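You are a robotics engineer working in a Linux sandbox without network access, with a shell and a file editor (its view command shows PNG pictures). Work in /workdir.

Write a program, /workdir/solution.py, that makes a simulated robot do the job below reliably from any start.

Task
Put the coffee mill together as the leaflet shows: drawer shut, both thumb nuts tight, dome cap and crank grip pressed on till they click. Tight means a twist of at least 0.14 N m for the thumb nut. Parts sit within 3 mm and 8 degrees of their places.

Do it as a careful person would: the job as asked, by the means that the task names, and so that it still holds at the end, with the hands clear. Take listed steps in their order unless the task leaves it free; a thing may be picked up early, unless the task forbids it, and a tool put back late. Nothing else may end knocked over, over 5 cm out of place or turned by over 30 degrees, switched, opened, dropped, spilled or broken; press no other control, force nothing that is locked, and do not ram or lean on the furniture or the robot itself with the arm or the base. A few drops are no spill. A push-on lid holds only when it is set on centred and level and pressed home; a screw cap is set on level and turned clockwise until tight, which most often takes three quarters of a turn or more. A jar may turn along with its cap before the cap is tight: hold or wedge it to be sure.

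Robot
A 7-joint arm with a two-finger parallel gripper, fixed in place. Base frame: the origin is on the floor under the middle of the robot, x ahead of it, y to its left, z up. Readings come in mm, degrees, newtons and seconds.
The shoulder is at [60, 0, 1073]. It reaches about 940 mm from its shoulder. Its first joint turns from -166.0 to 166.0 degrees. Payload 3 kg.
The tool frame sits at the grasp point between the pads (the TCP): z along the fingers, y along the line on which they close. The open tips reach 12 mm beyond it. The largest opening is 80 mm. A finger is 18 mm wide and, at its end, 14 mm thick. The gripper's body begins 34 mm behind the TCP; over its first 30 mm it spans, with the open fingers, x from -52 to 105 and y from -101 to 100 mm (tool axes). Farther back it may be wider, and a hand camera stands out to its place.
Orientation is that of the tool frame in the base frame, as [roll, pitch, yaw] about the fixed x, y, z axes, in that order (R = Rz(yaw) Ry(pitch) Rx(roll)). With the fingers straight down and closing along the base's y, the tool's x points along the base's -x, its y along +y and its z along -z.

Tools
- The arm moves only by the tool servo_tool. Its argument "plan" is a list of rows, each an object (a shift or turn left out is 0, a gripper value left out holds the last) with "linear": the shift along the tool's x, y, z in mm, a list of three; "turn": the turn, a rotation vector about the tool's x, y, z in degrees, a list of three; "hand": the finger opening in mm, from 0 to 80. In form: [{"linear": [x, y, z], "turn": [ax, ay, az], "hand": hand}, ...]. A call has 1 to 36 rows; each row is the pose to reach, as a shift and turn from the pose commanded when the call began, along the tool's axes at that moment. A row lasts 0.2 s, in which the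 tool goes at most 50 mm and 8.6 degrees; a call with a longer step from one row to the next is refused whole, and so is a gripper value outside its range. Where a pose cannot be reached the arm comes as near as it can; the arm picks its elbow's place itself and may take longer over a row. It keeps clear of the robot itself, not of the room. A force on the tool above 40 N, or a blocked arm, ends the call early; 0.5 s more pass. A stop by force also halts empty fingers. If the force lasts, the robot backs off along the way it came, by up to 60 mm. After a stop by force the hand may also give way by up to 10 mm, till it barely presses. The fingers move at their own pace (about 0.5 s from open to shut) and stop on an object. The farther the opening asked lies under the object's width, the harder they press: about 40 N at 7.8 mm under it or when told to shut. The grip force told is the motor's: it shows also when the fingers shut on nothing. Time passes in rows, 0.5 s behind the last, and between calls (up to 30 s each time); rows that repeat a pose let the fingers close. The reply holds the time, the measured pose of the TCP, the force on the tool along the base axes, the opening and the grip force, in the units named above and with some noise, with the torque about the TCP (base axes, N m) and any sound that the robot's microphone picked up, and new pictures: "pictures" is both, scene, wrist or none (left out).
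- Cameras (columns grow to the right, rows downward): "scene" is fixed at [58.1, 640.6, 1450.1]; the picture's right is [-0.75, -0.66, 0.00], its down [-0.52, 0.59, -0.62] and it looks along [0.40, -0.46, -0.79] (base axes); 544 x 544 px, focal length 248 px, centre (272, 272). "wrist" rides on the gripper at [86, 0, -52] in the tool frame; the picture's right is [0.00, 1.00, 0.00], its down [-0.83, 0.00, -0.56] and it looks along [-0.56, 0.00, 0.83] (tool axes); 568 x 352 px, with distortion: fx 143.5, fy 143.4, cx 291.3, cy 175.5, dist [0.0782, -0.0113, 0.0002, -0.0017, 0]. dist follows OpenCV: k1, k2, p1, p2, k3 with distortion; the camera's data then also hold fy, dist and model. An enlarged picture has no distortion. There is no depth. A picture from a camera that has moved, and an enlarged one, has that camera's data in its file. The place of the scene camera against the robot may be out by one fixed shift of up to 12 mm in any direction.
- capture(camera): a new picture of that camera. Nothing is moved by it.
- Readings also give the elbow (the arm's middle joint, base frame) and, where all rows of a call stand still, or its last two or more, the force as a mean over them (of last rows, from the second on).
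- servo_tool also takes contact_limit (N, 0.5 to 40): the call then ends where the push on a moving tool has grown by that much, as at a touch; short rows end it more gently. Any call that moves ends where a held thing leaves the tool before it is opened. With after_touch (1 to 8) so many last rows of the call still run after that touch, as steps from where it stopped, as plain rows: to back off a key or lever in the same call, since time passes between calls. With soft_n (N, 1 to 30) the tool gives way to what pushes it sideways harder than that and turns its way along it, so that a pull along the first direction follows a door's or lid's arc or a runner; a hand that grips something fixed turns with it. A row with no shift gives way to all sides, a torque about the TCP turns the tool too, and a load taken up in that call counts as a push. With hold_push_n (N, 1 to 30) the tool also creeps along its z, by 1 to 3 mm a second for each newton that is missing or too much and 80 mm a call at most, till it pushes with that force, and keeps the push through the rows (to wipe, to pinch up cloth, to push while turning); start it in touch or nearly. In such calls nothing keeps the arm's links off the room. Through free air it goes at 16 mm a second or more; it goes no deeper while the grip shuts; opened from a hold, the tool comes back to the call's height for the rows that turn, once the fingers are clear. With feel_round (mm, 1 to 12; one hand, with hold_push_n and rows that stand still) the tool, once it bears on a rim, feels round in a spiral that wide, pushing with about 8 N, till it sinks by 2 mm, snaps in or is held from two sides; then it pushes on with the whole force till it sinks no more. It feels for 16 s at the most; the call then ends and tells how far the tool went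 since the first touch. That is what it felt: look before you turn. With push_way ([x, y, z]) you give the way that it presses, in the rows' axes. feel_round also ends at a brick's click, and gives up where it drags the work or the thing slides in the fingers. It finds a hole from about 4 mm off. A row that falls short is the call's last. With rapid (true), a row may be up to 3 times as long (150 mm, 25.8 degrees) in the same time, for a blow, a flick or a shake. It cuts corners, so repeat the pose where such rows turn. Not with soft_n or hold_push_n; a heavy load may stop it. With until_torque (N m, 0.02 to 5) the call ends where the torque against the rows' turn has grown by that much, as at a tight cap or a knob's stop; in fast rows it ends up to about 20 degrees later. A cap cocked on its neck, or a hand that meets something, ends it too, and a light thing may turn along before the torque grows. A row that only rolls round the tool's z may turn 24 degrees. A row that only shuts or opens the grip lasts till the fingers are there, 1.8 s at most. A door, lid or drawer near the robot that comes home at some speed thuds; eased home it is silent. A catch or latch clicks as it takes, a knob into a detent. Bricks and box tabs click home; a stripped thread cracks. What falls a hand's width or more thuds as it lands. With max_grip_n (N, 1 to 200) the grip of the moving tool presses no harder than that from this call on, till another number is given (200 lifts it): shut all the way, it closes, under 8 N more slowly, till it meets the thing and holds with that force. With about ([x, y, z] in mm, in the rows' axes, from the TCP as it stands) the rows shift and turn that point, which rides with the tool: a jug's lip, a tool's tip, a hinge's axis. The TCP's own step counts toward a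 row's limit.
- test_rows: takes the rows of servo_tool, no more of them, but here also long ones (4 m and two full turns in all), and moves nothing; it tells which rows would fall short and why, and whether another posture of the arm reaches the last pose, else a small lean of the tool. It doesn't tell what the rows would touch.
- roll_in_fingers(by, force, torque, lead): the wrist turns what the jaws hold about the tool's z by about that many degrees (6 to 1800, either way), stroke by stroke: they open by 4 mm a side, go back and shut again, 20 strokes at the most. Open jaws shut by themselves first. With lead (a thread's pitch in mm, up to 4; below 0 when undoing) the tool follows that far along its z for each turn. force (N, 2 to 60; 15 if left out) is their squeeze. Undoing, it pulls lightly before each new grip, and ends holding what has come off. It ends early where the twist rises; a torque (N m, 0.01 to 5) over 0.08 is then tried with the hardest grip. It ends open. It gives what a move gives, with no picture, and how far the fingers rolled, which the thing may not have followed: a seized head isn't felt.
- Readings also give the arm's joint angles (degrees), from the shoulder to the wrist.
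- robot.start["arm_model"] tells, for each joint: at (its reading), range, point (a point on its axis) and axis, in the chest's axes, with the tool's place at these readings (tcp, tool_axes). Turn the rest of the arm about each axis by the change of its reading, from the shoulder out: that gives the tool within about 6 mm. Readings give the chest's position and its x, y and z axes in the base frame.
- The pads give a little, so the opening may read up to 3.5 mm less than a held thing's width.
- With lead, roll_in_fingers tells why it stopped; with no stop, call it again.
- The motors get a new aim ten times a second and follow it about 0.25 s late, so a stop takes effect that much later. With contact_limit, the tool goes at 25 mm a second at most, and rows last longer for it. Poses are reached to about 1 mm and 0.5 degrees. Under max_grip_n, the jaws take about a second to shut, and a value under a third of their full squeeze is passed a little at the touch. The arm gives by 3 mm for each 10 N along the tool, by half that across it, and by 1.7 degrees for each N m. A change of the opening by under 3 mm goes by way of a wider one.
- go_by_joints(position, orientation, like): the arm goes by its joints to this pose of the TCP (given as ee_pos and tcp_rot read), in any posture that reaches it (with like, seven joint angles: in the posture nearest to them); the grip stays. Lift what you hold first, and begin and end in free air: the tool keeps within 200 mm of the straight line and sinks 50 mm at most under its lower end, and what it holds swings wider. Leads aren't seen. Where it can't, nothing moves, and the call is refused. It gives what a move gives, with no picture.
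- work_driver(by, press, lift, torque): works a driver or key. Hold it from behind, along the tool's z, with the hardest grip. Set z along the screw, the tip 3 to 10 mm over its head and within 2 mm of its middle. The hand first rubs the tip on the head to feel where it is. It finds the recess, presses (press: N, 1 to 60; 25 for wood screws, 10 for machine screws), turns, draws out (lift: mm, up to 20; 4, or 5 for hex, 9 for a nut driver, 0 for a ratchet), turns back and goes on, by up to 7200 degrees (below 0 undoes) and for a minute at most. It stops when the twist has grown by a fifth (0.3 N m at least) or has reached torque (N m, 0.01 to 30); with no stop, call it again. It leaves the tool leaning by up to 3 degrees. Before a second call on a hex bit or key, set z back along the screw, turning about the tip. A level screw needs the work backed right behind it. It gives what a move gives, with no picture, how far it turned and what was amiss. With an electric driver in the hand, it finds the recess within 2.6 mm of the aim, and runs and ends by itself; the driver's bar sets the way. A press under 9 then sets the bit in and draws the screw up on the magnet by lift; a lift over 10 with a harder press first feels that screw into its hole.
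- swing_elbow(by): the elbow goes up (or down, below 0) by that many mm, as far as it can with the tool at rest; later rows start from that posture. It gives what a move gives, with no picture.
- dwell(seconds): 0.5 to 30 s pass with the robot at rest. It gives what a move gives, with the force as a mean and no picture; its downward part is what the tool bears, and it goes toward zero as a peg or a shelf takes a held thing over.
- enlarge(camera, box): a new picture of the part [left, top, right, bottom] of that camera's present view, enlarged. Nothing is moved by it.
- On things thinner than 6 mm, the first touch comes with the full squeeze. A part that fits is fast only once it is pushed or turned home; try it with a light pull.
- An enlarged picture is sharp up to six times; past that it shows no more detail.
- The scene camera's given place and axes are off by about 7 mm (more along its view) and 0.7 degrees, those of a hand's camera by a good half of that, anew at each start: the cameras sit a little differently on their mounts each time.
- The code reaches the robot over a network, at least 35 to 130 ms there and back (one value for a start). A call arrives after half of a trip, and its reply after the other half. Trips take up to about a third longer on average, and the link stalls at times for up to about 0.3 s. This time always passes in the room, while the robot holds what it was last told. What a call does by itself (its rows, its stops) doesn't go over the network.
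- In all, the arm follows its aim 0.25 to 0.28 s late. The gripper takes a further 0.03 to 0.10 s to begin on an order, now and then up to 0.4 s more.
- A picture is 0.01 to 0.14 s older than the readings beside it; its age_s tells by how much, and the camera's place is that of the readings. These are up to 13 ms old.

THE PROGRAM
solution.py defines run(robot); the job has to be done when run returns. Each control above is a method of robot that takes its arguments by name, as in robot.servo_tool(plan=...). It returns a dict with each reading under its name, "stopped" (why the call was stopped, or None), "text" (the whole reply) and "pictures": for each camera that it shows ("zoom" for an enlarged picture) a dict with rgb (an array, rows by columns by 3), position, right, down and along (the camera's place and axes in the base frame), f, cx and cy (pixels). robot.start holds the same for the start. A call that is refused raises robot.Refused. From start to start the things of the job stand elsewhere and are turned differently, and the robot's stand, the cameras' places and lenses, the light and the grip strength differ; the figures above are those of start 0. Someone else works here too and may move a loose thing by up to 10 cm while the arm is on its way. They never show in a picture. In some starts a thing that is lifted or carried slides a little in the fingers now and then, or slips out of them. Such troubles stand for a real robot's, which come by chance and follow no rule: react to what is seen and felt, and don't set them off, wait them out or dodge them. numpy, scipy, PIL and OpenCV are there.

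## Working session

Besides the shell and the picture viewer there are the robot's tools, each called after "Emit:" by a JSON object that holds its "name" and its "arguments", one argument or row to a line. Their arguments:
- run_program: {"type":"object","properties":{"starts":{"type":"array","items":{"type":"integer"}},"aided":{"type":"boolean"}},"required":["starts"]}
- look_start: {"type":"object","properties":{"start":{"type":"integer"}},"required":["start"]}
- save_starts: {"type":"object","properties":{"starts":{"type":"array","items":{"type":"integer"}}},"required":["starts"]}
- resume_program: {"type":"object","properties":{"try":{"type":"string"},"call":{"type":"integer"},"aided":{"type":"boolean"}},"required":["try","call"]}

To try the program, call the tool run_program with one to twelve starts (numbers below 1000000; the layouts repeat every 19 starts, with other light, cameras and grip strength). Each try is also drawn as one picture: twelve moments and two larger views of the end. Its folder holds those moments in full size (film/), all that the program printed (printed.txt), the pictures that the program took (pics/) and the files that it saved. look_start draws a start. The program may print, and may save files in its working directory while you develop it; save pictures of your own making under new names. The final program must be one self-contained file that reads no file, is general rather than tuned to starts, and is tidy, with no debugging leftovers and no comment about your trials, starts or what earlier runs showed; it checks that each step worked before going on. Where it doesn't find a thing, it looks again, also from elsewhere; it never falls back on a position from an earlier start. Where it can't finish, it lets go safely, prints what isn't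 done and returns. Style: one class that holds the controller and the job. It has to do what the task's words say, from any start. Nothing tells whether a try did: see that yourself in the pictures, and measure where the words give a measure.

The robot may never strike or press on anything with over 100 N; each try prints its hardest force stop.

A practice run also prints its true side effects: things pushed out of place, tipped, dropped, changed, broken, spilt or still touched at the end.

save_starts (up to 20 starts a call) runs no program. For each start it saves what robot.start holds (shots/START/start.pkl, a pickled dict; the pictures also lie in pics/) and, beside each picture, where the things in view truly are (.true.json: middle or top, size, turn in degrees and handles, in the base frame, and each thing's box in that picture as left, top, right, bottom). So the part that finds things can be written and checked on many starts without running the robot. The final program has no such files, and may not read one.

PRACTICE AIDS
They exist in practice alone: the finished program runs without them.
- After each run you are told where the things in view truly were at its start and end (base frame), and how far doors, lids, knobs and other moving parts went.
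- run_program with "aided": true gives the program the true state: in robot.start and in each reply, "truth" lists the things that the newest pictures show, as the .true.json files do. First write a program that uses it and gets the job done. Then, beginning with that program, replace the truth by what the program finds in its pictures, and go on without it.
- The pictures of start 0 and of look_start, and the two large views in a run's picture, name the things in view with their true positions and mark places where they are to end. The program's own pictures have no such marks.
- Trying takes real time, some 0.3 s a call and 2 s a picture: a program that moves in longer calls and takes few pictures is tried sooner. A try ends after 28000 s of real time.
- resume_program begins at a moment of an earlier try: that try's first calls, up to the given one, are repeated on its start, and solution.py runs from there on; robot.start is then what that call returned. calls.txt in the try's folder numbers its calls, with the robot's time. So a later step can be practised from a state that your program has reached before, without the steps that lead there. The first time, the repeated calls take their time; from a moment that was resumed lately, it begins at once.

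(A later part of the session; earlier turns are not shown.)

Emit:
{"name": "run_program", "arguments": {
  "starts": [19,21,22,25,26,27,30,16,17,18],
  "aided": true
}}

```text
start 19: the program ran to its end; ended at 1313 s after 961 calls; force stops 0; side effects: none; picture: runs/029_start19/film.png
truly, at the start (base frame, mm): coffee mill case middle [591.0, 372.0, 787.0], turned -140.0 degrees; burr ring middle [426.0, 588.0, 759.0], turned 63.0 degrees; mill spindle middle [452.0, 500.0, 807.0], turned -47.0 degrees; bean hopper middle [700.0, 155.0, 769.0], turned 4.0 degrees; spindle sleeve middle [358.0, 673.0, 746.0], turned 65.0 degrees; setting wheel middle [521.0, 474.0, 744.0], turned -46.0 degrees; mill crank middle [546.0, 215.0, 750.0], turned -112.0 degrees; mill drawer middle [228.0, 466.0, 758.0], turned -58.0 degrees; thumb nut middle [392.0, 329.0, 749.0], turned -73.0 degrees; thumb nut middle [455.0, 185.0, 749.0], turned -44.0 degrees; dome cap middle [277.0, 573.0, 748.0], turned 17.0 degrees; crank grip middle [474.0, 653.0, 759.0], turned 35.0 degrees
truly, at the end (base frame, mm): coffee mill case middle [532.0, 349.0, 787.0], turned -60.0 degrees; burr ring middle [532.0, 349.0, 818.0], turned 4.0 degrees; mill spindle middle [532.0, 349.0, 861.0], turned -61.0 degrees; bean hopper middle [532.0, 349.0, 849.0], turned -60.0 degrees; setting wheel middle [533.0, 348.0, 895.0], turned -59.0 degrees; mill crank middle [551.0, 315.0, 907.0], turned -60.0 degrees; mill drawer middle [508.0, 336.0, 774.0], turned -60.0 degrees; thumb nut middle [469.0, 366.0, 833.0], turned -2.0 degrees; thumb nut middle [595.0, 332.0, 833.0], turned -66.0 degrees; dome cap middle [533.0, 348.0, 924.0], turned -11.0 degrees; crank grip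 middle [571.0, 282.0, 921.0], turned 3.0 degrees; parts block middle [392.0, 519.0, 747.0], turned -47.0 degrees; leaflet middle [785.0, 397.0, 888.0], turned -44.0 degrees
truly, parts that move: light switch rocker turns from -7 (shut) to 7 (open) degrees: 7 at the start, 7 to 7 on the way, 7 at the end
Fitting the drawer: the drawer is not where it was.
The coffee mill is put together.

start 21: the program ran to its end; ended at 1310 s after 970 calls; force stops 0; side effects: none; picture: runs/029_start21/film.png
truly, at the start (base frame, mm): coffee mill case middle [616.0, 277.0, 787.0], turned -45.0 degrees; burr ring middle [336.0, 501.0, 750.0], turned 106.0 degrees; mill spindle middle [529.0, 399.0, 807.0], turned -47.0 degrees; bean hopper middle [669.0, 9.0, 769.0], turned -2.0 degrees; spindle sleeve middle [377.0, 318.0, 746.0], turned -50.0 degrees; setting wheel middle [312.0, 412.0, 744.0], turned -175.0 degrees; mill crank middle [477.0, 218.0, 750.0], turned 134.0 degrees; mill drawer middle [288.0, 301.0, 758.0], turned -160.0 degrees; thumb nut middle [538.0, 79.0, 749.0], turned 131.0 degrees; thumb nut middle [505.0, 134.0, 749.0], turned -139.0 degrees; dome cap middle [380.0, 238.0, 748.0], turned 36.0 degrees; crank grip middle [404.0, 162.0, 759.0], turned 102.0 degrees; parts block middle [469.0, 419.0, 747.0], turned -47.0 degrees
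truly, at the end (base frame, mm): coffee mill case middle [655.0, 196.0, 787.0], turned -105.0 degrees; burr ring middle [655.0, 196.0, 818.0], turned 61.0 degrees; mill spindle middle [655.0, 196.0, 861.0], turned -59.0 degrees; bean hopper middle [655.0, 196.0, 849.0], turned 75.0 degrees; setting wheel middle [655.0, 196.0, 895.0], turned 142.0 degrees; mill crank middle [646.0, 159.0, 907.0], turned -104.0 degrees; mill drawer middle [629.0, 203.0, 774.0], turned -105.0 degrees; thumb nut middle [622.0, 252.0, 833.0], turned 125.0 degrees; thumb nut middle [688.0, 140.0, 833.0], turned -161.0 degrees; dome cap middle [655.0, 196.0, 925.0], turned 22.0 degrees; crank grip middle [637.0, 122.0, 919.0], turned 87.0 degrees; leaflet middle [817.0, 296.0, 888.0], turned -44.0 degrees; parts block middle [469.0, 419.0, 747.0], turned -47.0 degrees; light switch rocker middle [944.0, 237.0, 1193.0], turned to 7.0 degrees (shut -7.0, open 7.0)
truly, parts that move: light switch rocker turns from -7 (shut) to 7 (open) degrees: 7 at the start, 7 to 7 on the way, 7 at the end
The coffee mill is put together.

start 22: the program ran to its end; ended at 1297 s after 940 calls; force stops 0; side effects: none; picture: runs/029_start22/film.png
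truly, at the start (base frame, mm): coffee mill case middle [712.0, 430.0, 787.0], turned 110.0 degrees; burr ring middle [543.0, 332.0, 750.0], turned -82.0 degrees; mill spindle middle [616.0, 538.0, 807.0], turned -51.0 degrees; bean hopper middle [839.0, 244.0, 769.0], turned -139.0 degrees; spindle sleeve middle [678.0, 620.0, 746.0], turned 82.0 degrees; setting wheel middle [433.0, 652.0, 744.0], turned -170.0 degrees; mill crank middle [673.0, 250.0, 750.0], turned 27.0 degrees; mill drawer middle [450.0, 398.0, 758.0], turned -82.0 degrees; thumb nut middle [745.0, 207.0, 749.0], turned 55.0 degrees; thumb nut middle [591.0, 369.0, 749.0], turned 131.0 degrees; dome cap middle [563.0, 515.0, 762.0], turned 75.0 degrees; crank grip middle [435.0, 509.0, 759.0], turned -127.0 degrees
truly, at the end (base frame, mm): coffee mill case middle [652.0, 389.0, 787.0], turned -33.0 degrees; burr ring middle [653.0, 389.0, 818.0], turned -84.0 degrees; mill spindle middle [653.0, 388.0, 861.0], turned -73.0 degrees; bean hopper middle [653.0, 388.0, 849.0], turned 147.0 degrees; setting wheel middle [654.0, 388.0, 895.0], turned 157.0 degrees; mill crank middle [685.0, 367.0, 907.0], turned -33.0 degrees; mill drawer middle [638.0, 366.0, 774.0], turned -33.0 degrees; thumb nut middle [716.0, 403.0, 833.0], turned 41.0 degrees; thumb nut middle [589.0, 375.0, 833.0], turned 104.0 degrees; dome cap middle [654.0, 388.0, 924.0], turned 56.0 degrees; crank grip middle [717.0, 346.0, 920.0], turned -160.0 degrees; parts block middle [558.0, 561.0, 747.0], turned -51.0 degrees; leaflet middle [918.0, 474.0, 888.0], turned -44.0 degrees
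The coffee mill is put together.

start 25: the program ran to its end; ended at 1959 s after 1565 calls; force stops 0; side effects: none; picture: runs/029_start25/film.png
truly, at the start (base frame, mm): coffee mill case middle [657.0, 332.0, 787.0], turned 144.0 degrees; burr ring middle [366.0, 522.0, 750.0], turned -99.0 degrees; mill spindle middle [648.0, 515.0, 807.0], turned -37.0 degrees; bean hopper middle [852.0, 121.0, 769.0], turned 96.0 degrees; spindle sleeve middle [411.0, 411.0, 746.0], turned -164.0 degrees; setting wheel middle [617.0, 655.0, 744.0], turned 100.0 degrees; mill crank middle [659.0, 145.0, 750.0], turned -92.0 degrees; mill drawer middle [460.0, 310.0, 758.0], turned 39.0 degrees; thumb nut middle [777.0, 23.0, 749.0], turned -30.0 degrees; thumb nut middle [577.0, 230.0, 749.0], turned 67.0 degrees; dome cap middle [507.0, 557.0, 762.0], turned 68.0 degrees; crank grip middle [470.0, 698.0, 759.0], turned 42.0 degrees
truly, at the end (base frame, mm): coffee mill case middle [528.0, 337.0, 787.0], turned -51.0 degrees; mill spindle middle [528.0, 337.0, 861.0], turned -42.0 degrees; bean hopper middle [529.0, 337.0, 849.0], turned -51.0 degrees; spindle sleeve middle [411.0, 411.0, 746.0], turned -164.0 degrees; mill crank middle [659.0, 145.0, 750.0], turned -92.0 degrees; mill drawer middle [507.0, 320.0, 774.0], turned -51.0 degrees; thumb nut middle [593.0, 330.0, 833.0], turned -25.0 degrees; thumb nut middle [464.0, 344.0, 833.0], turned -169.0 degrees; dome cap middle [507.0, 557.0, 762.0], turned 68.0 degrees; crank grip middle [470.0, 698.0, 759.0], turned 42.0 degrees; parts block middle [586.0, 524.0, 747.0], turned -37.0 degrees; spoon pot middle [205.0, 552.0, 782.0], turned -45.0 degrees; cup peg middle [244.0,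 647.0, 787.0], turned -45.0 degrees; cup peg middle [286.0, 689.0, 787.0], turned -45.0 degrees; leaflet middle [878.0, 346.0, 888.0], turned -42.0 degrees; rack post middle [329.0, 732.0, 813.0], turned -45.0 degrees
truly, parts that move: light switch rocker turns from -7 (shut) to 7 (open) degrees: 7 at the start, 7 to 7 on the way, 7 at the end
Fitting the drawer: the case left the fingers.
Fitting the drawer: the drawer left the fingers.
Fitting the drawer: the drawer left the fingers.
Fitting the thumb nut: the thumb nut does not get tight.
Fitting the thumb nut: the thumb nut does not get tight.
Fitting the thumb nut: the thumb nut does not get tight.
Fitting the thumb nut: the thumb nut does not get tight.
Fitting the thumb nut: the thumb nut does not get tight.
Fitting the thumb nut: the thumb nut does not get tight.
Fitting the thumb nut: the thumb nut does not get tight.
Stopped: 7 attempts failed. Not done: thumb nut, sleeve, setting wheel, crank, dome cap, crank grip, drawer.

start 26: the program ran to its end; ended at 1037 s after 936 calls; force stops 0; side effects: none; picture: runs/029_start26/film.png
truly, at the start (base frame, mm): coffee mill case middle [215.0, 618.0, 787.0], turned -117.0 degrees; burr ring middle [-222.0, 638.0, 750.0], turned 91.0 degrees; mill spindle middle [58.0, 675.0, 807.0], turned -2.0 degrees; bean hopper middle [400.0, 579.0, 769.0], turned 99.0 degrees; spindle sleeve middle [-99.0, 762.0, 746.0], turned 138.0 degrees; setting wheel middle [102.0, 403.0, 744.0], turned -138.0 degrees; mill crank middle [227.0, 435.0, 750.0], turned 145.0 degrees; mill drawer middle [42.0, 505.0, 758.0], turned -159.0 degrees; thumb nut middle [380.0, 402.0, 749.0], turned 145.0 degrees; thumb nut middle [385.0, 688.0, 749.0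], turned -43.0 degrees; dome cap middle [-8.0, 717.0, 748.0], turned -107.0 degrees; crank grip middle [-89.0, 538.0, 759.0], turned -133.0 degrees
truly, at the end (base frame, mm): coffee mill case middle [234.0, 539.0, 787.0], turned 173.0 degrees; burr ring middle [234.0, 539.0, 818.0], turned 53.0 degrees; mill spindle middle [63.0, 700.0, 797.0], turned 6.0 degrees; bean hopper middle [400.0, 579.0, 769.0], turned 99.0 degrees; spindle sleeve middle [-99.0, 762.0, 746.0], turned 138.0 degrees; setting wheel middle [102.0, 403.0, 744.0], turned -138.0 degrees; mill crank middle [227.0, 435.0, 750.0], turned 145.0 degrees; mill drawer middle [237.0, 566.0, 774.0], turned 173.0 degrees; thumb nut middle [380.0, 402.0, 749.0], turned 145.0 degrees; thumb nut middle [385.0, 688.0, 749.0], turned -43.0 degrees; dome cap middle [-8.0, 718.0, 748.0], turned -107.0 degrees; crank grip middle [-89.0, 538.0, 759.0], turned -133.0 degrees; parts block middle [2.0, 648.0, 747.0], turned -1.0 degrees; leaflet middle [275.0, 783.0, 888.0], turned 0.0 degrees
Fitting the spindle: the spindle left the fingers.
Fitting the spindle: the spindle is not where it was.
Fitting the spindle: the spindle is not where it was.
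Fitting the spindle: the spindle is not where it was.
Fitting the spindle: the hand cannot get at the spindle.
Stopped: the spindle is not to be found. Not done: spindle, hopper, thumb nut, sleeve, setting wheel, crank, dome cap, crank grip, drawer.

start 27: the program ran to its end; ended at 1323 s after 899 calls; force stops 0; side effects: none; picture: runs/029_start27/film.png
truly, at the start (base frame, mm): coffee mill case middle [446.0, 292.0, 787.0], turned 129.0 degrees; burr ring middle [340.0, 665.0, 750.0], turned -85.0 degrees; mill spindle middle [478.0, 552.0, 807.0], turned -44.0 degrees; bean hopper middle [632.0, 180.0, 769.0], turned -22.0 degrees; spindle sleeve middle [237.0, 502.0, 746.0], turned -74.0 degrees; setting wheel middle [140.0, 594.0, 744.0], turned 68.0 degrees; mill crank middle [583.0, 344.0, 750.0], turned -53.0 degrees; mill drawer middle [275.0, 385.0, 758.0], turned 49.0 degrees; thumb nut middle [501.0, 136.0, 749.0], turned -126.0 degrees; thumb nut middle [408.0, 153.0, 749.0], turned 93.0 degrees; dome cap middle [497.0, 592.0, 748.0], turned 160.0 degrees; crank grip middle [308.0, 459.0, 759.0], turned -122.0 degrees
truly, at the end (base frame, mm): coffee mill case middle [445.0, 351.0, 787.0], turned -55.0 degrees; burr ring middle [445.0, 351.0, 818.0], turned -110.0 degrees; mill spindle middle [445.0, 350.0, 861.0], turned -53.0 degrees; bean hopper middle [445.0, 350.0, 849.0], turned 125.0 degrees; setting wheel middle [445.0, 349.0, 895.0], turned 24.0 degrees; mill crank middle [466.0, 318.0, 907.0], turned -57.0 degrees; mill drawer middle [423.0, 335.0, 774.0], turned -55.0 degrees; thumb nut middle [509.0, 339.0, 833.0], turned -129.0 degrees; thumb nut middle [381.0, 362.0, 833.0], turned 137.0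 degrees; dome cap middle [446.0, 349.0, 925.0], turned -121.0 degrees; crank grip middle [488.0, 286.0, 919.0], turned -148.0 degrees; leaflet middle [712.0, 394.0, 888.0], turned -45.0 degrees; parts block middle [397.0, 573.0, 747.0], turned -42.0 degrees
truly, parts that move: light switch rocker turns from -7 (shut) to 7 (open) degrees: 7 at the start, 7 to 7 on the way, 7 at the end
The coffee mill is put together.

start 30: the program ran to its end; ended at 1356 s after 997 calls; force stops 0; side effects: none; picture: runs/029_start30/film.png
truly, at the start (base frame, mm): coffee mill case middle [437.0, 341.0, 787.0], turned -77.0 degrees; burr ring middle [466.0, 568.0, 750.0], turned 100.0 degrees; mill spindle middle [403.0, 509.0, 807.0], turned -45.0 degrees; bean hopper middle [623.0, 276.0, 769.0], turned -42.0 degrees; spindle sleeve middle [271.0, 414.0, 746.0], turned -128.0 degrees; setting wheel middle [379.0, 673.0, 744.0], turned -86.0 degrees; mill crank middle [557.0, 125.0, 750.0], turned 18.0 degrees; mill drawer middle [150.0, 567.0, 758.0], turned -17.0 degrees; thumb nut middle [525.0, 27.0, 749.0], turned -56.0 degrees; thumb nut middle [637.0, 76.0, 749.0], turned -5.0 degrees; dome cap middle [334.0, 535.0, 762.0], turned -60.0 degrees; crank grip middle [262.0, 353.0, 759.0], turned -89.0 degrees
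truly, at the end (base frame, mm): coffee mill case middle [436.0, 340.0, 787.0], turned -81.0 degrees; burr ring middle [436.0, 340.0, 818.0], turned 78.0 degrees; mill spindle middle [437.0, 339.0, 861.0], turned -66.0 degrees; bean hopper middle [436.0, 339.0, 849.0], turned 99.0 degrees; setting wheel middle [437.0, 338.0, 895.0], turned -107.0 degrees; mill crank middle [443.0, 301.0, 907.0], turned -80.0 degrees; mill drawer middle [409.0, 336.0, 774.0], turned -82.0 degrees; thumb nut middle [384.0, 378.0, 833.0], turned -9.0 degrees; thumb nut middle [489.0, 302.0, 833.0], turned -2.0 degrees; dome cap middle [437.0, 337.0, 924.0], turned -80.0 degrees; crank grip middle [450.0, 263.0, 920.0], turned -109.0 degrees; parts block middle [343.0, 527.0, 747.0], turned -45.0 degrees; leaflet middle [714.0, 391.0, 888.0], turned -43.0 degrees
truly, parts that move: light switch rocker turns from -7 (shut) to 7 (open) degrees: 7 at the start, 7 to 7 on the way, 7 at the end
The coffee mill is put together.

start 16: the program ran to its end; ended at 1281 s after 1012 calls; force stops 0; side effects: none; picture: runs/029_start16/film.png
truly, at the start (base frame, mm): coffee mill case middle [662.0, 283.0, 787.0], turned -63.0 degrees; burr ring middle [611.0, 509.0, 750.0], turned -108.0 degrees; mill spindle middle [540.0, 455.0, 807.0], turned -41.0 degrees; bean hopper middle [781.0, 154.0, 769.0], turned 121.0 degrees; spindle sleeve middle [342.0, 327.0, 746.0], turned 56.0 degrees; setting wheel middle [474.0, 436.0, 758.0], turned -175.0 degrees; mill crank middle [683.0, 32.0, 750.0], turned -144.0 degrees; mill drawer middle [282.0, 427.0, 758.0], turned -93.0 degrees; thumb nut middle [464.0, 169.0, 749.0], turned -179.0 degrees; thumb nut middle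 [565.0, 165.0, 749.0], turned -60.0 degrees; dome cap middle [598.0, 426.0, 748.0], turned -48.0 degrees; crank grip middle [538.0, 616.0, 759.0], turned 44.0 degrees
truly, at the end (base frame, mm): coffee mill case middle [662.0, 282.0, 787.0], turned -63.0 degrees; burr ring middle [662.0, 282.0, 818.0], turned -95.0 degrees; mill spindle middle [662.0, 282.0, 861.0], turned -58.0 degrees; bean hopper middle [662.0, 282.0, 849.0], turned 117.0 degrees; setting wheel middle [663.0, 282.0, 895.0], turned 168.0 degrees; mill crank middle [681.0, 249.0, 907.0], turned -62.0 degrees; mill drawer middle [638.0, 270.0, 774.0], turned -63.0 degrees; thumb nut middle [600.0, 302.0, 833.0], turned -112.0 degrees; thumb nut middle [724.0, 262.0, 833.0], turned -85.0 degrees; dome cap middle [663.0, 282.0, 924.0], turned -65.0 degrees; crank grip middle [699.0, 215.0, 921.0], turned -4.0 degrees; leaflet middle [846.0, 341.0, 888.0], turned -45.0 degrees; parts block middle [479.0, 468.0, 747.0], turned -41.0 degrees; light switch rocker middle [980.0, 273.0, 1193.0], turned to 7.0 degrees (shut -7.0, open 7.0)
truly, parts that move: light switch rocker turns from -7 (shut) to 7 (open) degrees: 7 at the start, 7 to 7 on the way, 7 at the end
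Fitting the crank grip: the crank grip does not sit as it should.
The coffee mill is put together.

start 17: the program ran to its end; ended at 2257 s after 2045 calls; force stops 0; side effects: none; picture: runs/029_start17/film.png
truly, at the start (base frame, mm): coffee mill case middle [633.0, 376.0, 787.0], turned 41.0 degrees; burr ring middle [388.0, 312.0, 750.0], turned -116.0 degrees; mill spindle middle [553.0, 608.0, 807.0], turned -27.0 degrees; bean hopper middle [753.0, 251.0, 769.0], turned 137.0 degrees; spindle sleeve middle [486.0, 333.0, 746.0], turned -86.0 degrees; setting wheel middle [532.0, 447.0, 744.0], turned -180.0 degrees; mill crank middle [672.0, 114.0, 750.0], turned 54.0 degrees; mill drawer middle [360.0, 395.0, 758.0], turned -45.0 degrees; thumb nut middle [572.0, 252.0, 749.0], turned 169.0 degrees; thumb nut middle [452.0, 291.0, 749.0], turned 106.0 degrees; dome cap middle [428.0, 360.0, 748.0], turned -122.0 degrees; crank grip middle [292.0, 497.0, 759.0], turned -164.0 degrees; spoon pot middle [134.0, 622.0, 782.0], turned -45.0 degrees; cup peg middle [173.0, 718.0, 787.0], turned -45.0 degrees; post knob middle [89.0, 682.0, 751.0], turned -45.0 degrees; parts block middle [491.0, 606.0, 747.0], turned -27.0 degrees
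truly, at the end (base frame, mm): coffee mill case middle [639.0, 378.0, 787.0], turned -49.0 degrees; burr ring middle [639.0, 378.0, 818.0], turned -119.0 degrees; mill spindle middle [640.0, 378.0, 861.0], turned -50.0 degrees; bean hopper middle [639.0, 378.0, 849.0], turned 132.0 degrees; setting wheel middle [640.0, 378.0, 895.0], turned -180.0 degrees; mill crank middle [666.0, 350.0, 906.0], turned -46.0 degrees; mill drawer middle [619.0, 360.0, 774.0], turned -48.0 degrees; thumb nut middle [704.0, 374.0, 833.0], turned 157.0 degrees; thumb nut middle [574.0, 382.0, 833.0], turned 80.0 degrees; dome cap middle [641.0, 378.0, 925.0], turned -144.0 degrees; crank grip middle [693.0, 322.0, 919.0], turned 161.0 degrees; leaflet middle [805.0, 449.0, 888.0], turned -46.0 degrees; parts block middle [491.0, 606.0, 747.0], turned -27.0 degrees
Fitting the drawer: the drawer left the fingers.
Fitting the hopper: the hopper left the fingers.
Fitting the thumb nut: there is no room to turn the thumb nut.
Fitting the crank grip: the crank grip does not sit as it should.
Fitting the crank grip: the crank grip does not sit as it should.
Fitting the crank grip: the crank grip does not sit as it should.
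The coffee mill is put together.

start 18: the program ran to its end; ended at 1624 s after 1349 calls; force stops 1, the hardest at 40 N; side effects: none; picture: runs/029_start18/film.png
truly, at the start (base frame, mm): coffee mill case middle [498.0, 408.0, 787.0], turned 32.0 degrees; burr ring middle [467.0, 617.0, 750.0], turned -60.0 degrees; mill spindle middle [449.0, 539.0, 807.0], turned -45.0 degrees; bean hopper middle [683.0, 227.0, 769.0], turned 49.0 degrees; spindle sleeve middle [258.0, 512.0, 746.0], turned 58.0 degrees; setting wheel middle [294.0, 659.0, 744.0], turned 115.0 degrees; mill crank middle [516.0, 210.0, 750.0], turned -2.0 degrees; mill drawer middle [319.0, 313.0, 758.0], turned -135.0 degrees; thumb nut middle [448.0, 248.0, 749.0], turned 39.0 degrees; thumb nut middle [348.0, 420.0, 749.0], turned -26.0 degrees; dome cap middle [281.0, 478.0, 748.0], turned 33.0 degrees; crank grip middle [221.0, 472.0, 759.0], turned -77.0 degrees; leaflet middle [732.0, 443.0, 888.0], turned -48.0 degrees; parts block middle [388.0, 557.0, 747.0], turned -45.0 degrees
truly, at the end (base frame, mm): coffee mill case middle [498.0, 416.0, 787.0], turned 36.0 degrees; burr ring middle [497.0, 416.0, 818.0], turned -70.0 degrees; mill spindle middle [498.0, 416.0, 861.0], turned -53.0 degrees; bean hopper middle [497.0, 417.0, 849.0], turned -144.0 degrees; setting wheel middle [498.0, 417.0, 895.0], turned 91.0 degrees; mill crank middle [528.0, 439.0, 907.0], turned 37.0 degrees; mill drawer middle [514.0, 394.0, 774.0], turned 36.0 degrees; thumb nut middle [487.0, 351.0, 833.0], turned 20.0 degrees; thumb nut middle [508.0, 480.0, 833.0], turned -45.0 degrees; dome cap middle [498.0, 417.0, 925.0], turned 8.0 degrees; crank grip middle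 [559.0, 462.0, 919.0], turned -99.0 degrees; leaflet middle [732.0, 443.0, 888.0], turned -48.0 degrees; light switch rocker middle [874.0, 379.0, 1193.0], turned to 7.0 degrees (shut -7.0, open 7.0); parts block middle [388.0, 557.0, 747.0], turned -45.0 degrees
truly, parts that move: light switch rocker turns from -7 (shut) to 7 (open) degrees: 7 at the start, 7 to 7 on the way, 7 at the end
Fitting the setting wheel: the fingers missed the setting wheel.
The coffee mill is put together.
```

```bash
cd /workdir; grep -E "TROUBLE|STOCK" runs/029_start{25,26,17,18,16}/log.txt | cut -c10-210
```

```text
start25/log.txt:STOCK 65 cas 0.42 hop 0.58 blo 0.59 dra 0.49 cra 0.45 spi 0.44 gri 0.56 whe 0.53 rin 0.53 nut 0.60 nut 0.56 sle 0.52 cap 0.45 
start25/log.txt:TROUBLE 75 drawer RuntimeError('the case left the fingers') lose_hold < act < follow < move < site_case < put_on
start25/log.txt:STOCK 147 hop 0.56 blo 0.64 dra 0.49 cra 0.40 spi 0.45 gri 0.55 whe 0.53 rin 0.53 nut 0.61 nut 0.55 sle 0.53 cap 0.43 cas 0.39 
start25/log.txt:TROUBLE 194 drawer RuntimeError('the drawer left the fingers') lose_hold < act < follow < move < pick_up < put_on
start25/log.txt:STOCK 266 hop 0.57 blo 0.63 cra 0.44 spi 0.45 gri 0.56 whe 0.53 rin 0.53 nut 0.57 nut 0.55 sle 0.49 cap 0.44 cas 0.50 dra 0.52 
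start25/log.txt:TROUBLE 293 drawer RuntimeError('the drawer left the fingers') lose_hold < act < follow < move < pick_up < put_on
start25/log.txt:STOCK 365 hop 0.57 blo 0.64 cra 0.45 spi 0.44 gri 0.56 whe 0.53 rin 0.53 nut 0.60 nut 0.57 sle 0.53 cap 0.46 cas 0.50 dra 0.53 
start25/log.txt:TROUBLE 1122 nut RuntimeError('the thumb nut does not get tight') require < tighten
start25/log.txt:STOCK 1193 blo 0.65 cra 0.44 gri 0.55 whe 0.52 sle 0.53 cap 0.44 cas 0.50 
start25/log.txt:TROUBLE 1196 nut RuntimeError('the thumb nut does not get tight') require < tighten
start25/log.txt:STOCK 1266 blo 0.66 cra 0.43 gri 0.53 whe 0.54 sle 0.54 cap 0.47 cas 0.50 
start25/log.txt:TROUBLE 1270 nut RuntimeError('the thumb nut does not get tight') require < tighten
start25/log.txt:STOCK 1339 blo 0.66 cra 0.44 gri 0.56 whe 0.53 sle 0.52 cap 0.47 cas 0.50 
start25/log.txt:TROUBLE 1342 nut RuntimeError('the thumb nut does not get tight') require < tighten
start25/log.txt:STOCK 1414 blo 0.67 cra 0.44 gri 0.54 whe 0.53 sle 0.54 cap 0.48 cas 0.50 
start25/log.txt:TROUBLE 1417 nut RuntimeError('the thumb nut does not get tight') require < tighten
start25/log.txt:STOCK 1487 blo 0.66 cra 0.43 gri 0.56 whe 0.53 sle 0.54 cap 0.50 cas 0.50 
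start25/log.txt:TROUBLE 1490 nut RuntimeError('the thumb nut does not get tight') require < tighten
start25/log.txt:STOCK 1559 blo 0.67 cra 0.43 gri 0.57 whe 0.54 sle 0.53 cap 0.47 cas 0.50 
start25/log.txt:TROUBLE 1562 nut RuntimeError('the thumb nut does not get tight') require < tighten
start26/log.txt:STOCK 65 cas 0.48 hop 0.66 blo 0.74 dra 0.56 cra 0.45 spi 0.47 gri 0.63 whe 0.62 rin 0.51 nut 0.60 nut 0.59 sle 0.67 cap 0.50 
start26/log.txt:TROUBLE 180 spindle RuntimeError('the spindle left the fingers') lose_hold < act < follow < move < travel < insert < put_on
start26/log.txt:STOCK 248 cas 0.49 hop 0.63 blo 0.74 cra 0.44 gri 0.62 whe 0.62 nut 0.59 nut 0.57 sle 0.66 cap 0.48 spi 0.26/t25 
start26/log.txt:TROUBLE 252 spindle RuntimeError('the spindle is not where it was') require < sight < grip < pick_up < put_on
start26/log.txt:STOCK 320 cas 0.49 hop 0.62 blo 0.74 cra 0.45 gri 0.61 whe 0.63 nut 0.59 nut 0.57 sle 0.66 cap 0.50 spi 0.27/t41 
start26/log.txt:TROUBLE 324 spindle RuntimeError('the spindle is not where it was') require < sight < grip < pick_up < put_on
start26/log.txt:STOCK 393 cas 0.49 hop 0.65 blo 0.73 cra 0.45 gri 0.63 whe 0.62 nut 0.59 nut 0.61 sle 0.63 cap 0.49 spi 0.29/t23 
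start26/log.txt:TROUBLE 401 spindle RuntimeError('the spindle is not where it was') require < sight < grip < pick_up < put_on
start26/log.txt:STOCK 469 cas 0.49 hop 0.64 blo 0.74 cra 0.43 gri 0.63 whe 0.59 nut 0.60 nut 0.61 sle 0.66 cap 0.52 MISSING spindle
start26/log.txt:STOCK 534 cas 0.49 hop 0.65 blo 0.74 cra 0.43 gri 0.61 whe 0.60 nut 0.59 nut 0.62 sle 0.65 cap 0.51 MISSING spindle
start26/log.txt:STOCK 598 cas 0.49 hop 0.63 blo 0.70 cra 0.48 gri 0.62 whe 0.57 nut 0.57 nut 0.58 sle 0.65 cap 0.46 MISSING spindle
start26/log.txt:STOCK 665 cas 0.49 hop 0.64 blo 0.70 cra 0.50 gri 0.62 whe 0.58 nut 0.57 nut 0.64 sle 0.65 cap 0.46 spi 0.26/t90 
start26/log.txt:TROUBLE 665 spindle RuntimeError('the hand cannot get at the spindle') plan_aside < set_aside < put_on
start26/log.txt:STOCK 734 cas 0.49 hop 0.63 blo 0.72 cra 0.43 gri 0.60 whe 0.61 nut 0.62 nut 0.59 sle 0.66 cap 0.50 MISSING spindle
start26/log.txt:STOCK 800 cas 0.49 hop 0.65 blo 0.74 cra 0.42 gri 0.62 whe 0.62 nut 0.59 nut 0.61 sle 0.64 cap 0.52 MISSING spindle
start26/log.txt:STOCK 865 cas 0.49 hop 0.64 blo 0.72 cra 0.48 gri 0.63 whe 0.60 nut 0.58 nut 0.58 sle 0.65 cap 0.47 MISSING spindle
start26/log.txt:STOCK 933 cas 0.49 hop 0.64 blo 0.69 cra 0.49 gri 0.63 whe 0.58 nut 0.58 nut 0.62 sle 0.65 cap 0.45 MISSING spindle
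start26/log.txt:TROUBLE 933 spindle LookupError('the spindle is not to be found') survey
start17/log.txt:STOCK 64 cas 0.52 hop 0.74 blo 0.72 dra 0.63 cra 0.57 spi 0.51 gri 0.65 whe 0.63 rin 0.63 nut 0.73 nut 0.69 sle 0.62 cap 0.44 
start17/log.txt:TROUBLE 92 drawer RuntimeError('the drawer left the fingers') lose_hold < act < follow < move < pick_up < put_on
start17/log.txt:STOCK 163 cas 0.61 hop 0.70 blo 0.71 cra 0.56 spi 0.48 gri 0.65 whe 0.62 rin 0.60 nut 0.70 nut 0.68 sle 0.59 cap 0.42 dra 0.62 
start17/log.txt:TROUBLE 274 hopper RuntimeError('the hopper left the fingers') lose_hold < act < follow < move < pick_up < put_on
start17/log.txt:STOCK 343 cas 0.61 blo 0.70 cra 0.55 gri 0.67 whe 0.61 nut 0.69 nut 0.69 sle 0.61 cap 0.46 hop 0.70 
start17/log.txt:TROUBLE 787 nut RuntimeError('there is no room to turn the thumb nut') require < next_stroke < tighten
start17/log.txt:STOCK 855 cas 0.61 blo 0.73 cra 0.56 gri 0.66 whe 0.62 nut 0.72 sle 0.63 cap 0.44 
start17/log.txt:TROUBLE 1653 grip RuntimeError('the crank grip does not sit as it should') require
start17/log.txt:STOCK 1714 cas 0.61 blo 0.72 
start17/log.txt:TROUBLE 1769 grip RuntimeError('the crank grip does not sit as it should') require
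start17/log.txt:STOCK 1829 cas 0.61 blo 0.73 
start17/log.txt:TROUBLE 1885 grip RuntimeError('the crank grip does not sit as it should') require
start17/log.txt:STOCK 1945 cas 0.61 blo 0.74 
start18/log.txt:STOCK 62 cas 0.54 hop 0.72 blo 0.70 dra 0.53 cra 0.57 spi 0.52 gri 0.65 whe 0.64 rin 0.61 nut 0.72 nut 0.69 sle 0.64 cap 0.45 
start18/log.txt:TROUBLE 1079 wheel RuntimeError('the fingers missed the setting wheel') grip < pick_up < put_on
start18/log.txt:STOCK 1149 cas 0.54 blo 0.70 cra 0.58 gri 0.65 whe 0.62 cap 0.46 
start16/log.txt:STOCK 62 cas 0.50 hop 0.71 blo 0.72 dra 0.59 cra 0.53 spi 0.48 gri 0.55 whe 0.60 rin 0.55 nut 0.68 nut 0.64 sle 0.55 cap 0.46 
start16/log.txt:TROUBLE 846 grip RuntimeError('the crank grip does not sit as it should') require
start16/log.txt:STOCK 909 cas 0.50 blo 0.73 
```

```bash
cd /workdir && grep -E "^stroke|^short" runs/029_start25/log.txt | awk '{printf "%s; ", $0}' | sed 's/stroke //g' | cut -c1-3000; echo; grep -B7 -m3 TROUBLE runs/029_start25/log.txt | cut -c1-220
```

```text
short drawer -1.88 [0. 0. 0.]; short ring -0.23 [0. 0. 0.]; short spindle 0.45 [0. 0. 0.]; short hopper 0.88 [0. 0. 0.]; short nut 6.63 [0. 0. 0.]; 6.00 90.05 0 -0.02 10.70; 5.75 90.31 0 0.01 10.90; 5.50 90.26 0 0.01 11.20; 5.25 90.04 0 -0.02 11.40; 5.00 90.39 0 0.04 11.20; 4.75 90.22 0 -0.03 10.70; 4.50 90.34 0 -0.01 11.60; 4.25 90.11 0 -0.05 11.50; 4.00 90.13 0 0.00 10.80; 3.74 90.05 0 -0.03 11.00; 3.49 90.34 0 -0.03 10.90; 3.24 90.55 0 -0.02 11.50; 2.99 90.36 0 -0.02 11.00; 2.74 90.10 0 -0.04 11.40; 2.49 90.23 0 0.01 11.60; 2.24 90.04 0 -0.03 11.20; 1.99 90.31 0 0.02 11.10; 1.74 90.31 0 -0.02 11.10; 1.49 89.94 0 0.03 10.90; 1.24 90.35 0 -0.01 11.70; 0.99 90.22 0 -0.02 11.10; 0.74 90.31 0 -0.05 11.20; 0.49 90.04 0 0.00 22.00; 0.24 90.00 0 0.04 22.10; -0.01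 21.18 1 0.04 21.90; -0.07 20.83 2 -0.06 22.90; short nut 5.98 [0. 0. 0.]; 6.00 90.01 0 0.00 10.30; 5.75 90.33 0 -0.02 10.80; 5.50 90.72 0 0.02 11.30; 5.25 89.97 0 0.01 10.90; 5.00 90.16 0 -0.01 11.20; 4.75 90.17 0 0.02 11.30; 4.50 90.37 0 -0.01 11.60; 4.25 90.59 0 0.06 11.20; 3.99 90.34 0 0.00 11.40; 3.74 90.50 0 -0.03 10.60; 3.49 90.56 0 0.00 11.10; 3.24 90.46 0 0.01 11.40; 2.99 90.21 0 -0.01 11.30; 2.74 90.26 0 0.05 11.70; 2.49 90.03 0 -0.01 11.40; 2.24 90.46 0 0.00 11.10; 1.99 90.51 0 -0.04 10.50; 1.73 90.44 0 0.05 10.90; 1.48 90.30 0 -0.01 11.40; 1.23 90.48 0 -0.04 11.20; 0.98 90.28 0 -0.01 11.90; 0.73 90.35 0 -0.01 11.00; 0.48 90.17 0 -0.02 21.70; 0.23 90.13 0 0.02 22.40; -0.02 57.65 1 0.01 22.40; -0.18 31.16 1 -0.04 21.80; -0.27 89.83 0 0.07 22.00; -0.52 90.13 0 0.04 21.90; -0.77 5.05 1 -0.03 21.80; -0.78 90.03 0 0.02 22.60; -1.03 90.26 0 -0.04 22.10; -1.28 90.42 0 -0.04 22.00; -1.53 90.35 0 0.00 22.50; -1.79 90.06 0 0.00 21.80; -2.04 90.49 0 0.04 22.10; -2.29 90.03 0 0.04 22.40; -2.54 90.10 0 0.02 21.90; -2.79 73.43 1 0.03 21.60; -2.99 90.04 0 0.00 22.00; -3.24 13.37 1 0.03 21.80; -3.28 89.82 0 0.01 21.80; -3.53 90.15 0 -0.01 22.30; -3.78 90.02 0 0.00 21.90; 

   track 69 case 1 True 0.48 [-0.01  0.14 -0.03] [-0.   -0.    0.14]
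  70 servo_tool 2  73.30 [689.0, 309.6, 862.9] F [-0.8, -0.6, -0.5] M -0.02 o 54.00 q 27 41 -1 90 1 49 -29  
  71 servo_tool 15 {'contact_limit': 4} 76.90 [690.6, 310.6, 823.6] F [0.9, -0.6, -0.3] M 0.01 o 54.00 q 27 45 -1 89 1 46 -29  
   track 72 case 1 True 0.49 [-0.03  0.02  0.07] [-0.   -0.   -0.01]
  73 servo_tool 2  78.20 [689.4, 309.8, 822.5] F [0.1, 0.3, 0.1] M -0.01 o 54.00 q 27 45 -1 90 1 45 -29  
  74 servo_tool 3  79.60 [689.9, 309.3, 822.5] F [2.9, 0.5, 0.8] M -0.15 o 40.30 q 27 45 -1 90 1 45 -29  
  75 servo_tool 16  82.30 [689.1, 309.4, 850.7] F [-0.4, 0.4, 0.1] M 0.01 o 0.00 q 27 42 -1 90 1 48 -28 row 11: the held thing left the tool; the commanded pose is now the measured one 
TROUBLE 75 drawer RuntimeError('the case left the fingers') lose_hold < act < follow < move < site_case < put_on
--
   track 188 drawer 1 True 0.57 [-0.2  -0.44  0.3 ] [ 0.   -0.    0.05]
  189 servo_tool 2  233.80 [355.6, 439.9, 817.6] F [-0.2, -0.4, -0.1] M 0.01 o 71.00 q 63 22 -7 134 -5 20 49  
  190 servo_tool 15 {'contact_limit': 4} 237.30 [356.9, 438.8, 779.0] F [0.5, -0.2, -0.1] M -0.03 o 71.00 q 63 28 -6 133 -5 15 48  
   track 191 drawer 1 True 0.58 [-0.29 -0.13 -0.05] [ 0.   -0.   -0.02]
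  192 servo_tool 2  238.50 [357.0, 439.8, 777.9] F [-1.3, 0.3, -0.5] M 0.02 o 71.00 q 63 28 -6 132 -5 15 48  
  193 servo_tool 3  239.90 [357.0, 439.7, 777.9] F [-0.4, 0.4, -0.5] M -0.01 o 56.30 q 63 28 -6 132 -5 15 48  
  194 servo_tool 7  242.30 [357.2, 439.2, 802.5] F [-0.1, 0.4, 0.7] M 0.00 o 0.10 q 63 24 -6 134 -5 18 48 row 7: the held thing left the tool; the commanded pose is now the measured one 
TROUBLE 194 drawer RuntimeError('the drawer left the fingers') lose_hold < act < follow < move < pick_up < put_on
--
   track 287 drawer 1 True 0.54 [-0.53  0.22 -0.19] [ 0.   -0.   -0.11]
  288 servo_tool 2  358.20 [359.8, 439.5, 814.5] F [0.2, -0.4, 0.2] M 0.01 o 70.40 q 35 25 19 130 -18 27 -125  
  289 servo_tool 15 {'contact_limit': 4} 361.80 [360.2, 438.6, 774.5] F [0.4, -0.9, 0.6] M 0.02 o 70.40 q 37 31 16 128 -22 23 -122  
   track 290 drawer 1 True 0.54 [-0.59 -0.38 -0.01] [-0.    0.    0.03]
  291 servo_tool 2  362.90 [359.3, 439.0, 774.4] F [-0.3, 0.4, 0.3] M -0.04 o 70.40 q 37 31 16 129 -22 23 -122  
  292 servo_tool 3  364.30 [359.8, 439.1, 774.5] F [0.1, 0.0, 0.0] M 0.01 o 56.40 q 36 31 17 128 -21 23 -123  
  293 servo_tool 7  366.90 [359.9, 438.9, 799.1] F [0.0, 0.1, 0.0] M -0.04 o 0.10 q 36 27 18 130 -18 26 -125 row 7: the held thing left the tool; the commanded pose is now the measured one 
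TROUBLE 293 drawer RuntimeError('the drawer left the fingers') lose_hold < act < follow < move < pick_up < put_on
```

```bash
cd /workdir && for f in runs/02[679]_*/log.txt; do echo -n "$(echo $f | cut -c6-16): "; grep -E "^stroke" $f | awk '$6>17{printf "%.0f/%d ", $3, $4; g=$6} END{print " grip", g}' | cut -c1-150; done; grep -E "^stroke" -B1 runs/029_start25/log.txt | grep -E "until" | cut -c1-250 | sed -n '3,12p'
```

```text
026_start0/: 90/0 90/0 23/1 5/2  grip 40.30
026_start1/: 90/0 90/0 43/1 18/2 65/0 65/0 65/0 65/0 41/1 8/2  grip 36.40
026_start12: 90/0 91/0 90/0 91/0 90/0 90/0 90/0 90/0 90/0 90/0 91/0 91/0 90/0 90/0 90/0 90/0 90/0 90/0 90/0 90/0 90/0 90/0 90/0 90/0 27/1 5/2 91/0 90/0 90/0 90/0 9
026_start2/: 90/0 90/0 90/0 9/1 13/2  grip 42.30
026_start3/: 90/0 90/0 30/1 1/2 65/0 65/0 65/0 65/0 65/0 65/1 2/2  grip 27.60
026_start6/:  grip 
026_start7/:  grip 
026_start8/: 90/0 90/0 14/1 17/2 25/0 25/0 25/0 25/0 25/0 25/0 25/0 25/0 25/0 25/0 25/0 25/0 25/0 25/0 1/1 1/2  grip 24.00
027_start10: 90/0 90/0 90/0 90/0 90/0 90/0 90/0 90/0 90/0 90/0 90/0 90/0 90/0 90/0 90/0 90/0 90/0 91/0 90/0 90/0 90/0 91/0 90/0 90/0 22/1 1/2 90/0 90/0 90/0 90/0 9
027_start11:  grip 
027_start13: 90/0 90/0 12/1 90/0 16/1 90/0 22/1 20/2 90/0 90/0 36/1 7/2  grip 26.00
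027_start14: 90/0 90/0 90/0 91/0 91/0 90/0 90/0 90/0 90/0 16/1 10/2 90/0 90/0 90/0 90/0 90/0 90/0 90/0 90/0 90/0 43/1 1/2  grip 43.10
027_start15: 90/0 90/0 91/0 90/0 90/0 90/0 90/0 90/0 90/0 90/0 90/0 90/0 90/0 90/0 91/0 90/0 90/0 91/0 90/0 90/0 90/0 90/0 90/0 90/0 26/1 0/2 90/0 90/0 90/0 90/0 9
027_start4/: 55/0 55/0 55/0 55/0 56/0 55/0 55/0 55/0 55/0 55/0 55/0 55/0 55/0 55/0 55/0 55/0 55/0 55/0 55/0 55/0 56/0 55/0 55/0 55/0 55/0 55/0 55/0 55/0 55/0 55/0 
027_start5/: 90/0 90/0 23/1 3/2 60/0 60/0 60/0 18/1 1/2  grip 44.10
027_start9/: 90/0 90/0 28/1 1/2 65/0 65/0 65/0 63/1 4/2  grip 39.90
029_start16: 90/0 90/0 90/0 90/0 90/0 91/0 90/0 90/0 90/0 90/0 90/0 90/0 90/0 90/0 90/0 90/0 90/0 90/0 90/0 90/0 90/0 90/0 90/0 90/0 9/1 7/2 90/0 90/0 90/0 90/0 91
029_start17: 20/0 30/0 30/0 30/0 30/0 30/0 30/0 30/0 30/0 25/0 30/0 30/0 30/0 30/0 25/0 20/0 20/0 20/0 15/0 15/0 20/0 20/0 15/0 15/0 20/0 15/0 20/0 15/0 15/0 15/0 
029_start18: 25/0 25/0 25/0 25/0 25/0 25/0 25/0 25/0 25/0 25/0 3/1 3/2 90/0 90/0 27/1 2/2  grip 28.00
029_start19: 90/0 90/0 22/1 23/2 90/0 90/0 19/1 17/2  grip 26.20
029_start21: 90/0 90/0 13/1 12/2 65/0 65/0 65/0 65/0 23/1 27/2  grip 26.20
029_start22: 80/0 80/0 26/1 24/2 90/0 90/0 26/1 1/2  grip 39.80
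029_start25: 90/0 90/0 21/1 21/2 90/0 90/0 58/1 31/1 90/0 90/0 5/1 90/0 90/0 90/0 90/0 90/0 90/0 90/0 90/0 73/1 90/0 13/1 90/0 90/0 90/0  grip 21.90
029_start26:  grip 
029_start27: 90/0 90/0 29/1 2/2 90/0 90/0 66/1 6/2  grip 23.10
029_start30: 90/0 90/0 27/1 28/2 60/0 60/0 60/0 60/0 60/0 1/1 4/2  grip 19.80
  709 servo_tool 35 {'until_torque': 0.1733333333333333} 950.10 [595.4, 331.0, 843.2] F [-0.9, 0.3, 0.3] M 0.04 o 20.00 q 10 34 23 109 -20 40 -154 row 9: the torque grew by the amount asked; the commanded pose is now the measured one 
  719 servo_tool 35 {'until_torque': 0.17333333333333334} 961.50 [596.7, 331.5, 843.7] F [0.1, -0.1, 0.2] M -0.06 o 19.60 q 9 35 24 108 -21 41 -154 row 9: the torque grew by the amount asked; the commanded pose is now the measured one 
  920 servo_tool 35 {'until_torque': 0.22} 1205.80 [465.3, 341.1, 843.7] F [-1.6, -3.4, 1.2] M -0.02 o 19.80 q 52 20 -12 131 8 30 85  
  930 servo_tool 35 {'until_torque': 0.21333333333333332} 1222.60 [464.9, 341.8, 843.7] F [-3.5, 0.7, -0.4] M 0.02 o 19.60 q 53 20 -12 131 8 30 85  
  940 servo_tool 35 {'until_torque': 0.19} 1239.30 [465.5, 341.7, 843.1] F [1.1, -0.1, 1.3] M 0.01 o 19.80 q 48 19 -7 131 5 30 55 row 23: the torque grew by the amount asked; the commanded pose is now the measured one 
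  950 servo_tool 35 {'until_torque': 0.15333333333333332} 1252.10 [465.0, 342.0, 843.5] F [0.0, 1.0, 0.7] M -0.04 o 19.80 q 42 19 -2 131 1 30 31 row 13: the torque grew by the amount asked; the commanded pose is now the measured one 
  960 servo_tool 35 {'until_torque': 0.18} 1270.40 [464.8, 341.3, 843.1] F [-2.3, -2.5, 0.9] M 0.07 o 19.90 q 51 20 -11 131 8 30 85  
  970 servo_tool 35 {'until_torque': 0.22} 1289.10 [464.2, 341.9, 843.6] F [-3.2, 1.1, 0.3] M 0.04 o 19.70 q 53 20 -12 131 8 30 86  
  980 servo_tool 35 {'until_torque': 0.19999999999999998} 1299.40 [465.8, 342.7, 844.4] F [-1.3, -0.2, 0.7] M -0.03 o 19.80 q 36 19 4 131 -2 30 7 row 3: the torque grew by the amount asked; the commanded pose is now the measured one 
  990 servo_tool 35 {'until_torque': 0.23333333333333334} 1318.30 [464.7, 341.6, 843.9] F [0.0, 0.4, -0.1] M 0.02 o 19.70 q 51 19 -10 132 7 30 86  
```

```bash
cd /workdir && grep -n -B12 -A3 -m1 "TROUBLE" runs/029_start18/log.txt | cut -c1-230; grep -B12 -m1 TROUBLE runs/029_start26/log.txt | cut -c1-200
```

```text
1165-inspect sleeve 0.87 [ 0.05 -0.23 -0.32] [0.22 0.07 0.  ]
1166-STATE 1069 wheel
1167-  1070 servo_tool 3  1277.50 [498.1, 417.1, 958.6] F [-0.5, -0.4, 0.3] M -0.02 o 47.80 q 28 18 17 114 -7 50 -57  
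1168-  1071 servo_tool 11  1280.40 [293.7, 659.6, 959.0] F [-0.5, 0.2, -0.1] M -0.02 o 47.80 q 60 34 14 88 -9 60 39  
1169-  1072 servo_tool 6  1282.20 [295.2, 661.6, 794.8] F [1.4, 0.2, 0.8] M -0.02 o 47.80 q 61 49 11 88 -12 44 41  
1170-   track 1073 wheel 1 True 0.78 [-0.68 -0.5   0.02] [ 0.   -0.    0.03]
1171-  1074 servo_tool 2  1283.30 [294.1, 658.2, 793.7] F [0.0, 0.4, -0.2] M -0.03 o 47.80 q 61 48 11 89 -12 44 41  
1172-  1075 servo_tool 15 {'contact_limit': 4} 1286.90 [294.7, 657.1, 752.3] F [0.3, -0.4, 0.6] M 0.01 o 47.80 q 62 53 10 88 -13 41 41  
1173-   track 1076 wheel 1 True 0.79 [ 0.42 -0.04  0.1 ] [ 0. -0. -0.]
1174-  1077 servo_tool 2  1288.20 [294.6, 658.6, 752.5] F [-0.1, -1.7, 2.3] M 0.05 o 47.50 q 62 53 10 87 -13 41 41  
1175-  1078 servo_tool 3  1289.40 [294.3, 658.6, 752.6] F [-1.1, 0.4, 0.3] M 0.01 o 45.90 q 62 53 10 87 -13 41 41 row 1: the force on the tool passed its limit at 40 N (the readings are from after the stop); the commanded pose is 
1176-  1079 servo_tool 3  1290.80 [294.6, 658.6, 752.5] F [0.1, -0.6, -0.3] M 0.00 o 47.90 q 62 53 10 87 -13 41 41  
1177:TROUBLE 1079 wheel RuntimeError('the fingers missed the setting wheel') grip < pick_up < put_on
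1178-  1080 servo_tool 3  1292.20 [294.6, 658.6, 752.6] F [-0.4, 0.7, -0.3] M -0.01 o 56.20 q 62 53 10 87 -13 41 41  
1179-  1081 servo_tool 9 {'contact_limit': 15} 1294.60 [295.2, 659.0, 782.6] F [0.2, 0.1, -1.5] M -0.02 o 56.20 q 61 50 11 89 -12 43 41  
1180-  1082 servo_tool 3  1296.00 [295.1, 659.0, 782.6] F [-0.5, 0.1, -0.4] M -0.03 o 80.00 q 61 50 11 89 -12 43 41  
  170 servo_tool 7  247.50 [58.1, 674.5, 909.8] F [0.5, 0.5, 0.3] M 0.03 o 22.00 q 95 32 -5 97 4 51 22  
  171 servo_tool 2  248.50 [58.0, 674.7, 899.2] F [-0.4, -1.0, 0.5] M -0.04 o 22.00 q 95 33 -5 97 4 50 22  
   track 172 spindle 1 True 0.50 [ 0.31  0.3  -0.03] [ 0.   -0.    0.02]
  173 servo_tool 2  249.60 [57.9, 674.7, 899.2] F [0.1, -0.2, -0.7] M 0.02 o 22.00 q 95 33 -5 97 4 50 22  
  174 servo_tool 17 {'contact_limit': 4} 253.70 [57.0, 675.6, 853.0] F [0.7, 0.3, -0.2] M 0.01 o 22.00 q 96 38 -6 97 5 45 22  
   track 175 spindle 1 True 0.55 [ 0.23  0.12 -0.06] [ 0. -0.  0.]
  176 servo_tool 2  254.90 [57.2, 675.6, 852.3] F [-0.4, -0.2, 0.5] M 0.01 o 22.00 q 96 38 -6 97 5 45 22  
  177 servo_tool 3  256.20 [57.2, 675.6, 852.3] F [-0.2, 0.2, -0.6] M 0.00 o 7.40 q 96 38 -6 97 5 45 22  
  178 servo_tool 7  258.20 [57.3, 675.7, 877.1] F [-0.7, 0.0, -0.6] M 0.02 o 7.40 q 96 35 -6 97 5 48 22  
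hyp 0.44 0.49 [-0.2  -0.01 -0.32] [ 0.03 -0.28  0.  ]
   hold 179 spindle 0.44 [-0.04 -0.   -0.01] [-0.04  0.   -0.  ] true-est [-0.59  0.66 -0.65] tilt 0 0.12
  180 servo_tool 5  260.00 [58.9, 673.7, 976.7] F [-0.2, 0.6, 0.4] M 0.00 o 0.00 q 95 27 -6 95 3 58 23  
TROUBLE 180 spindle RuntimeError('the spindle left the fingers') lose_hold < act < follow < move < travel < insert < put_on
```

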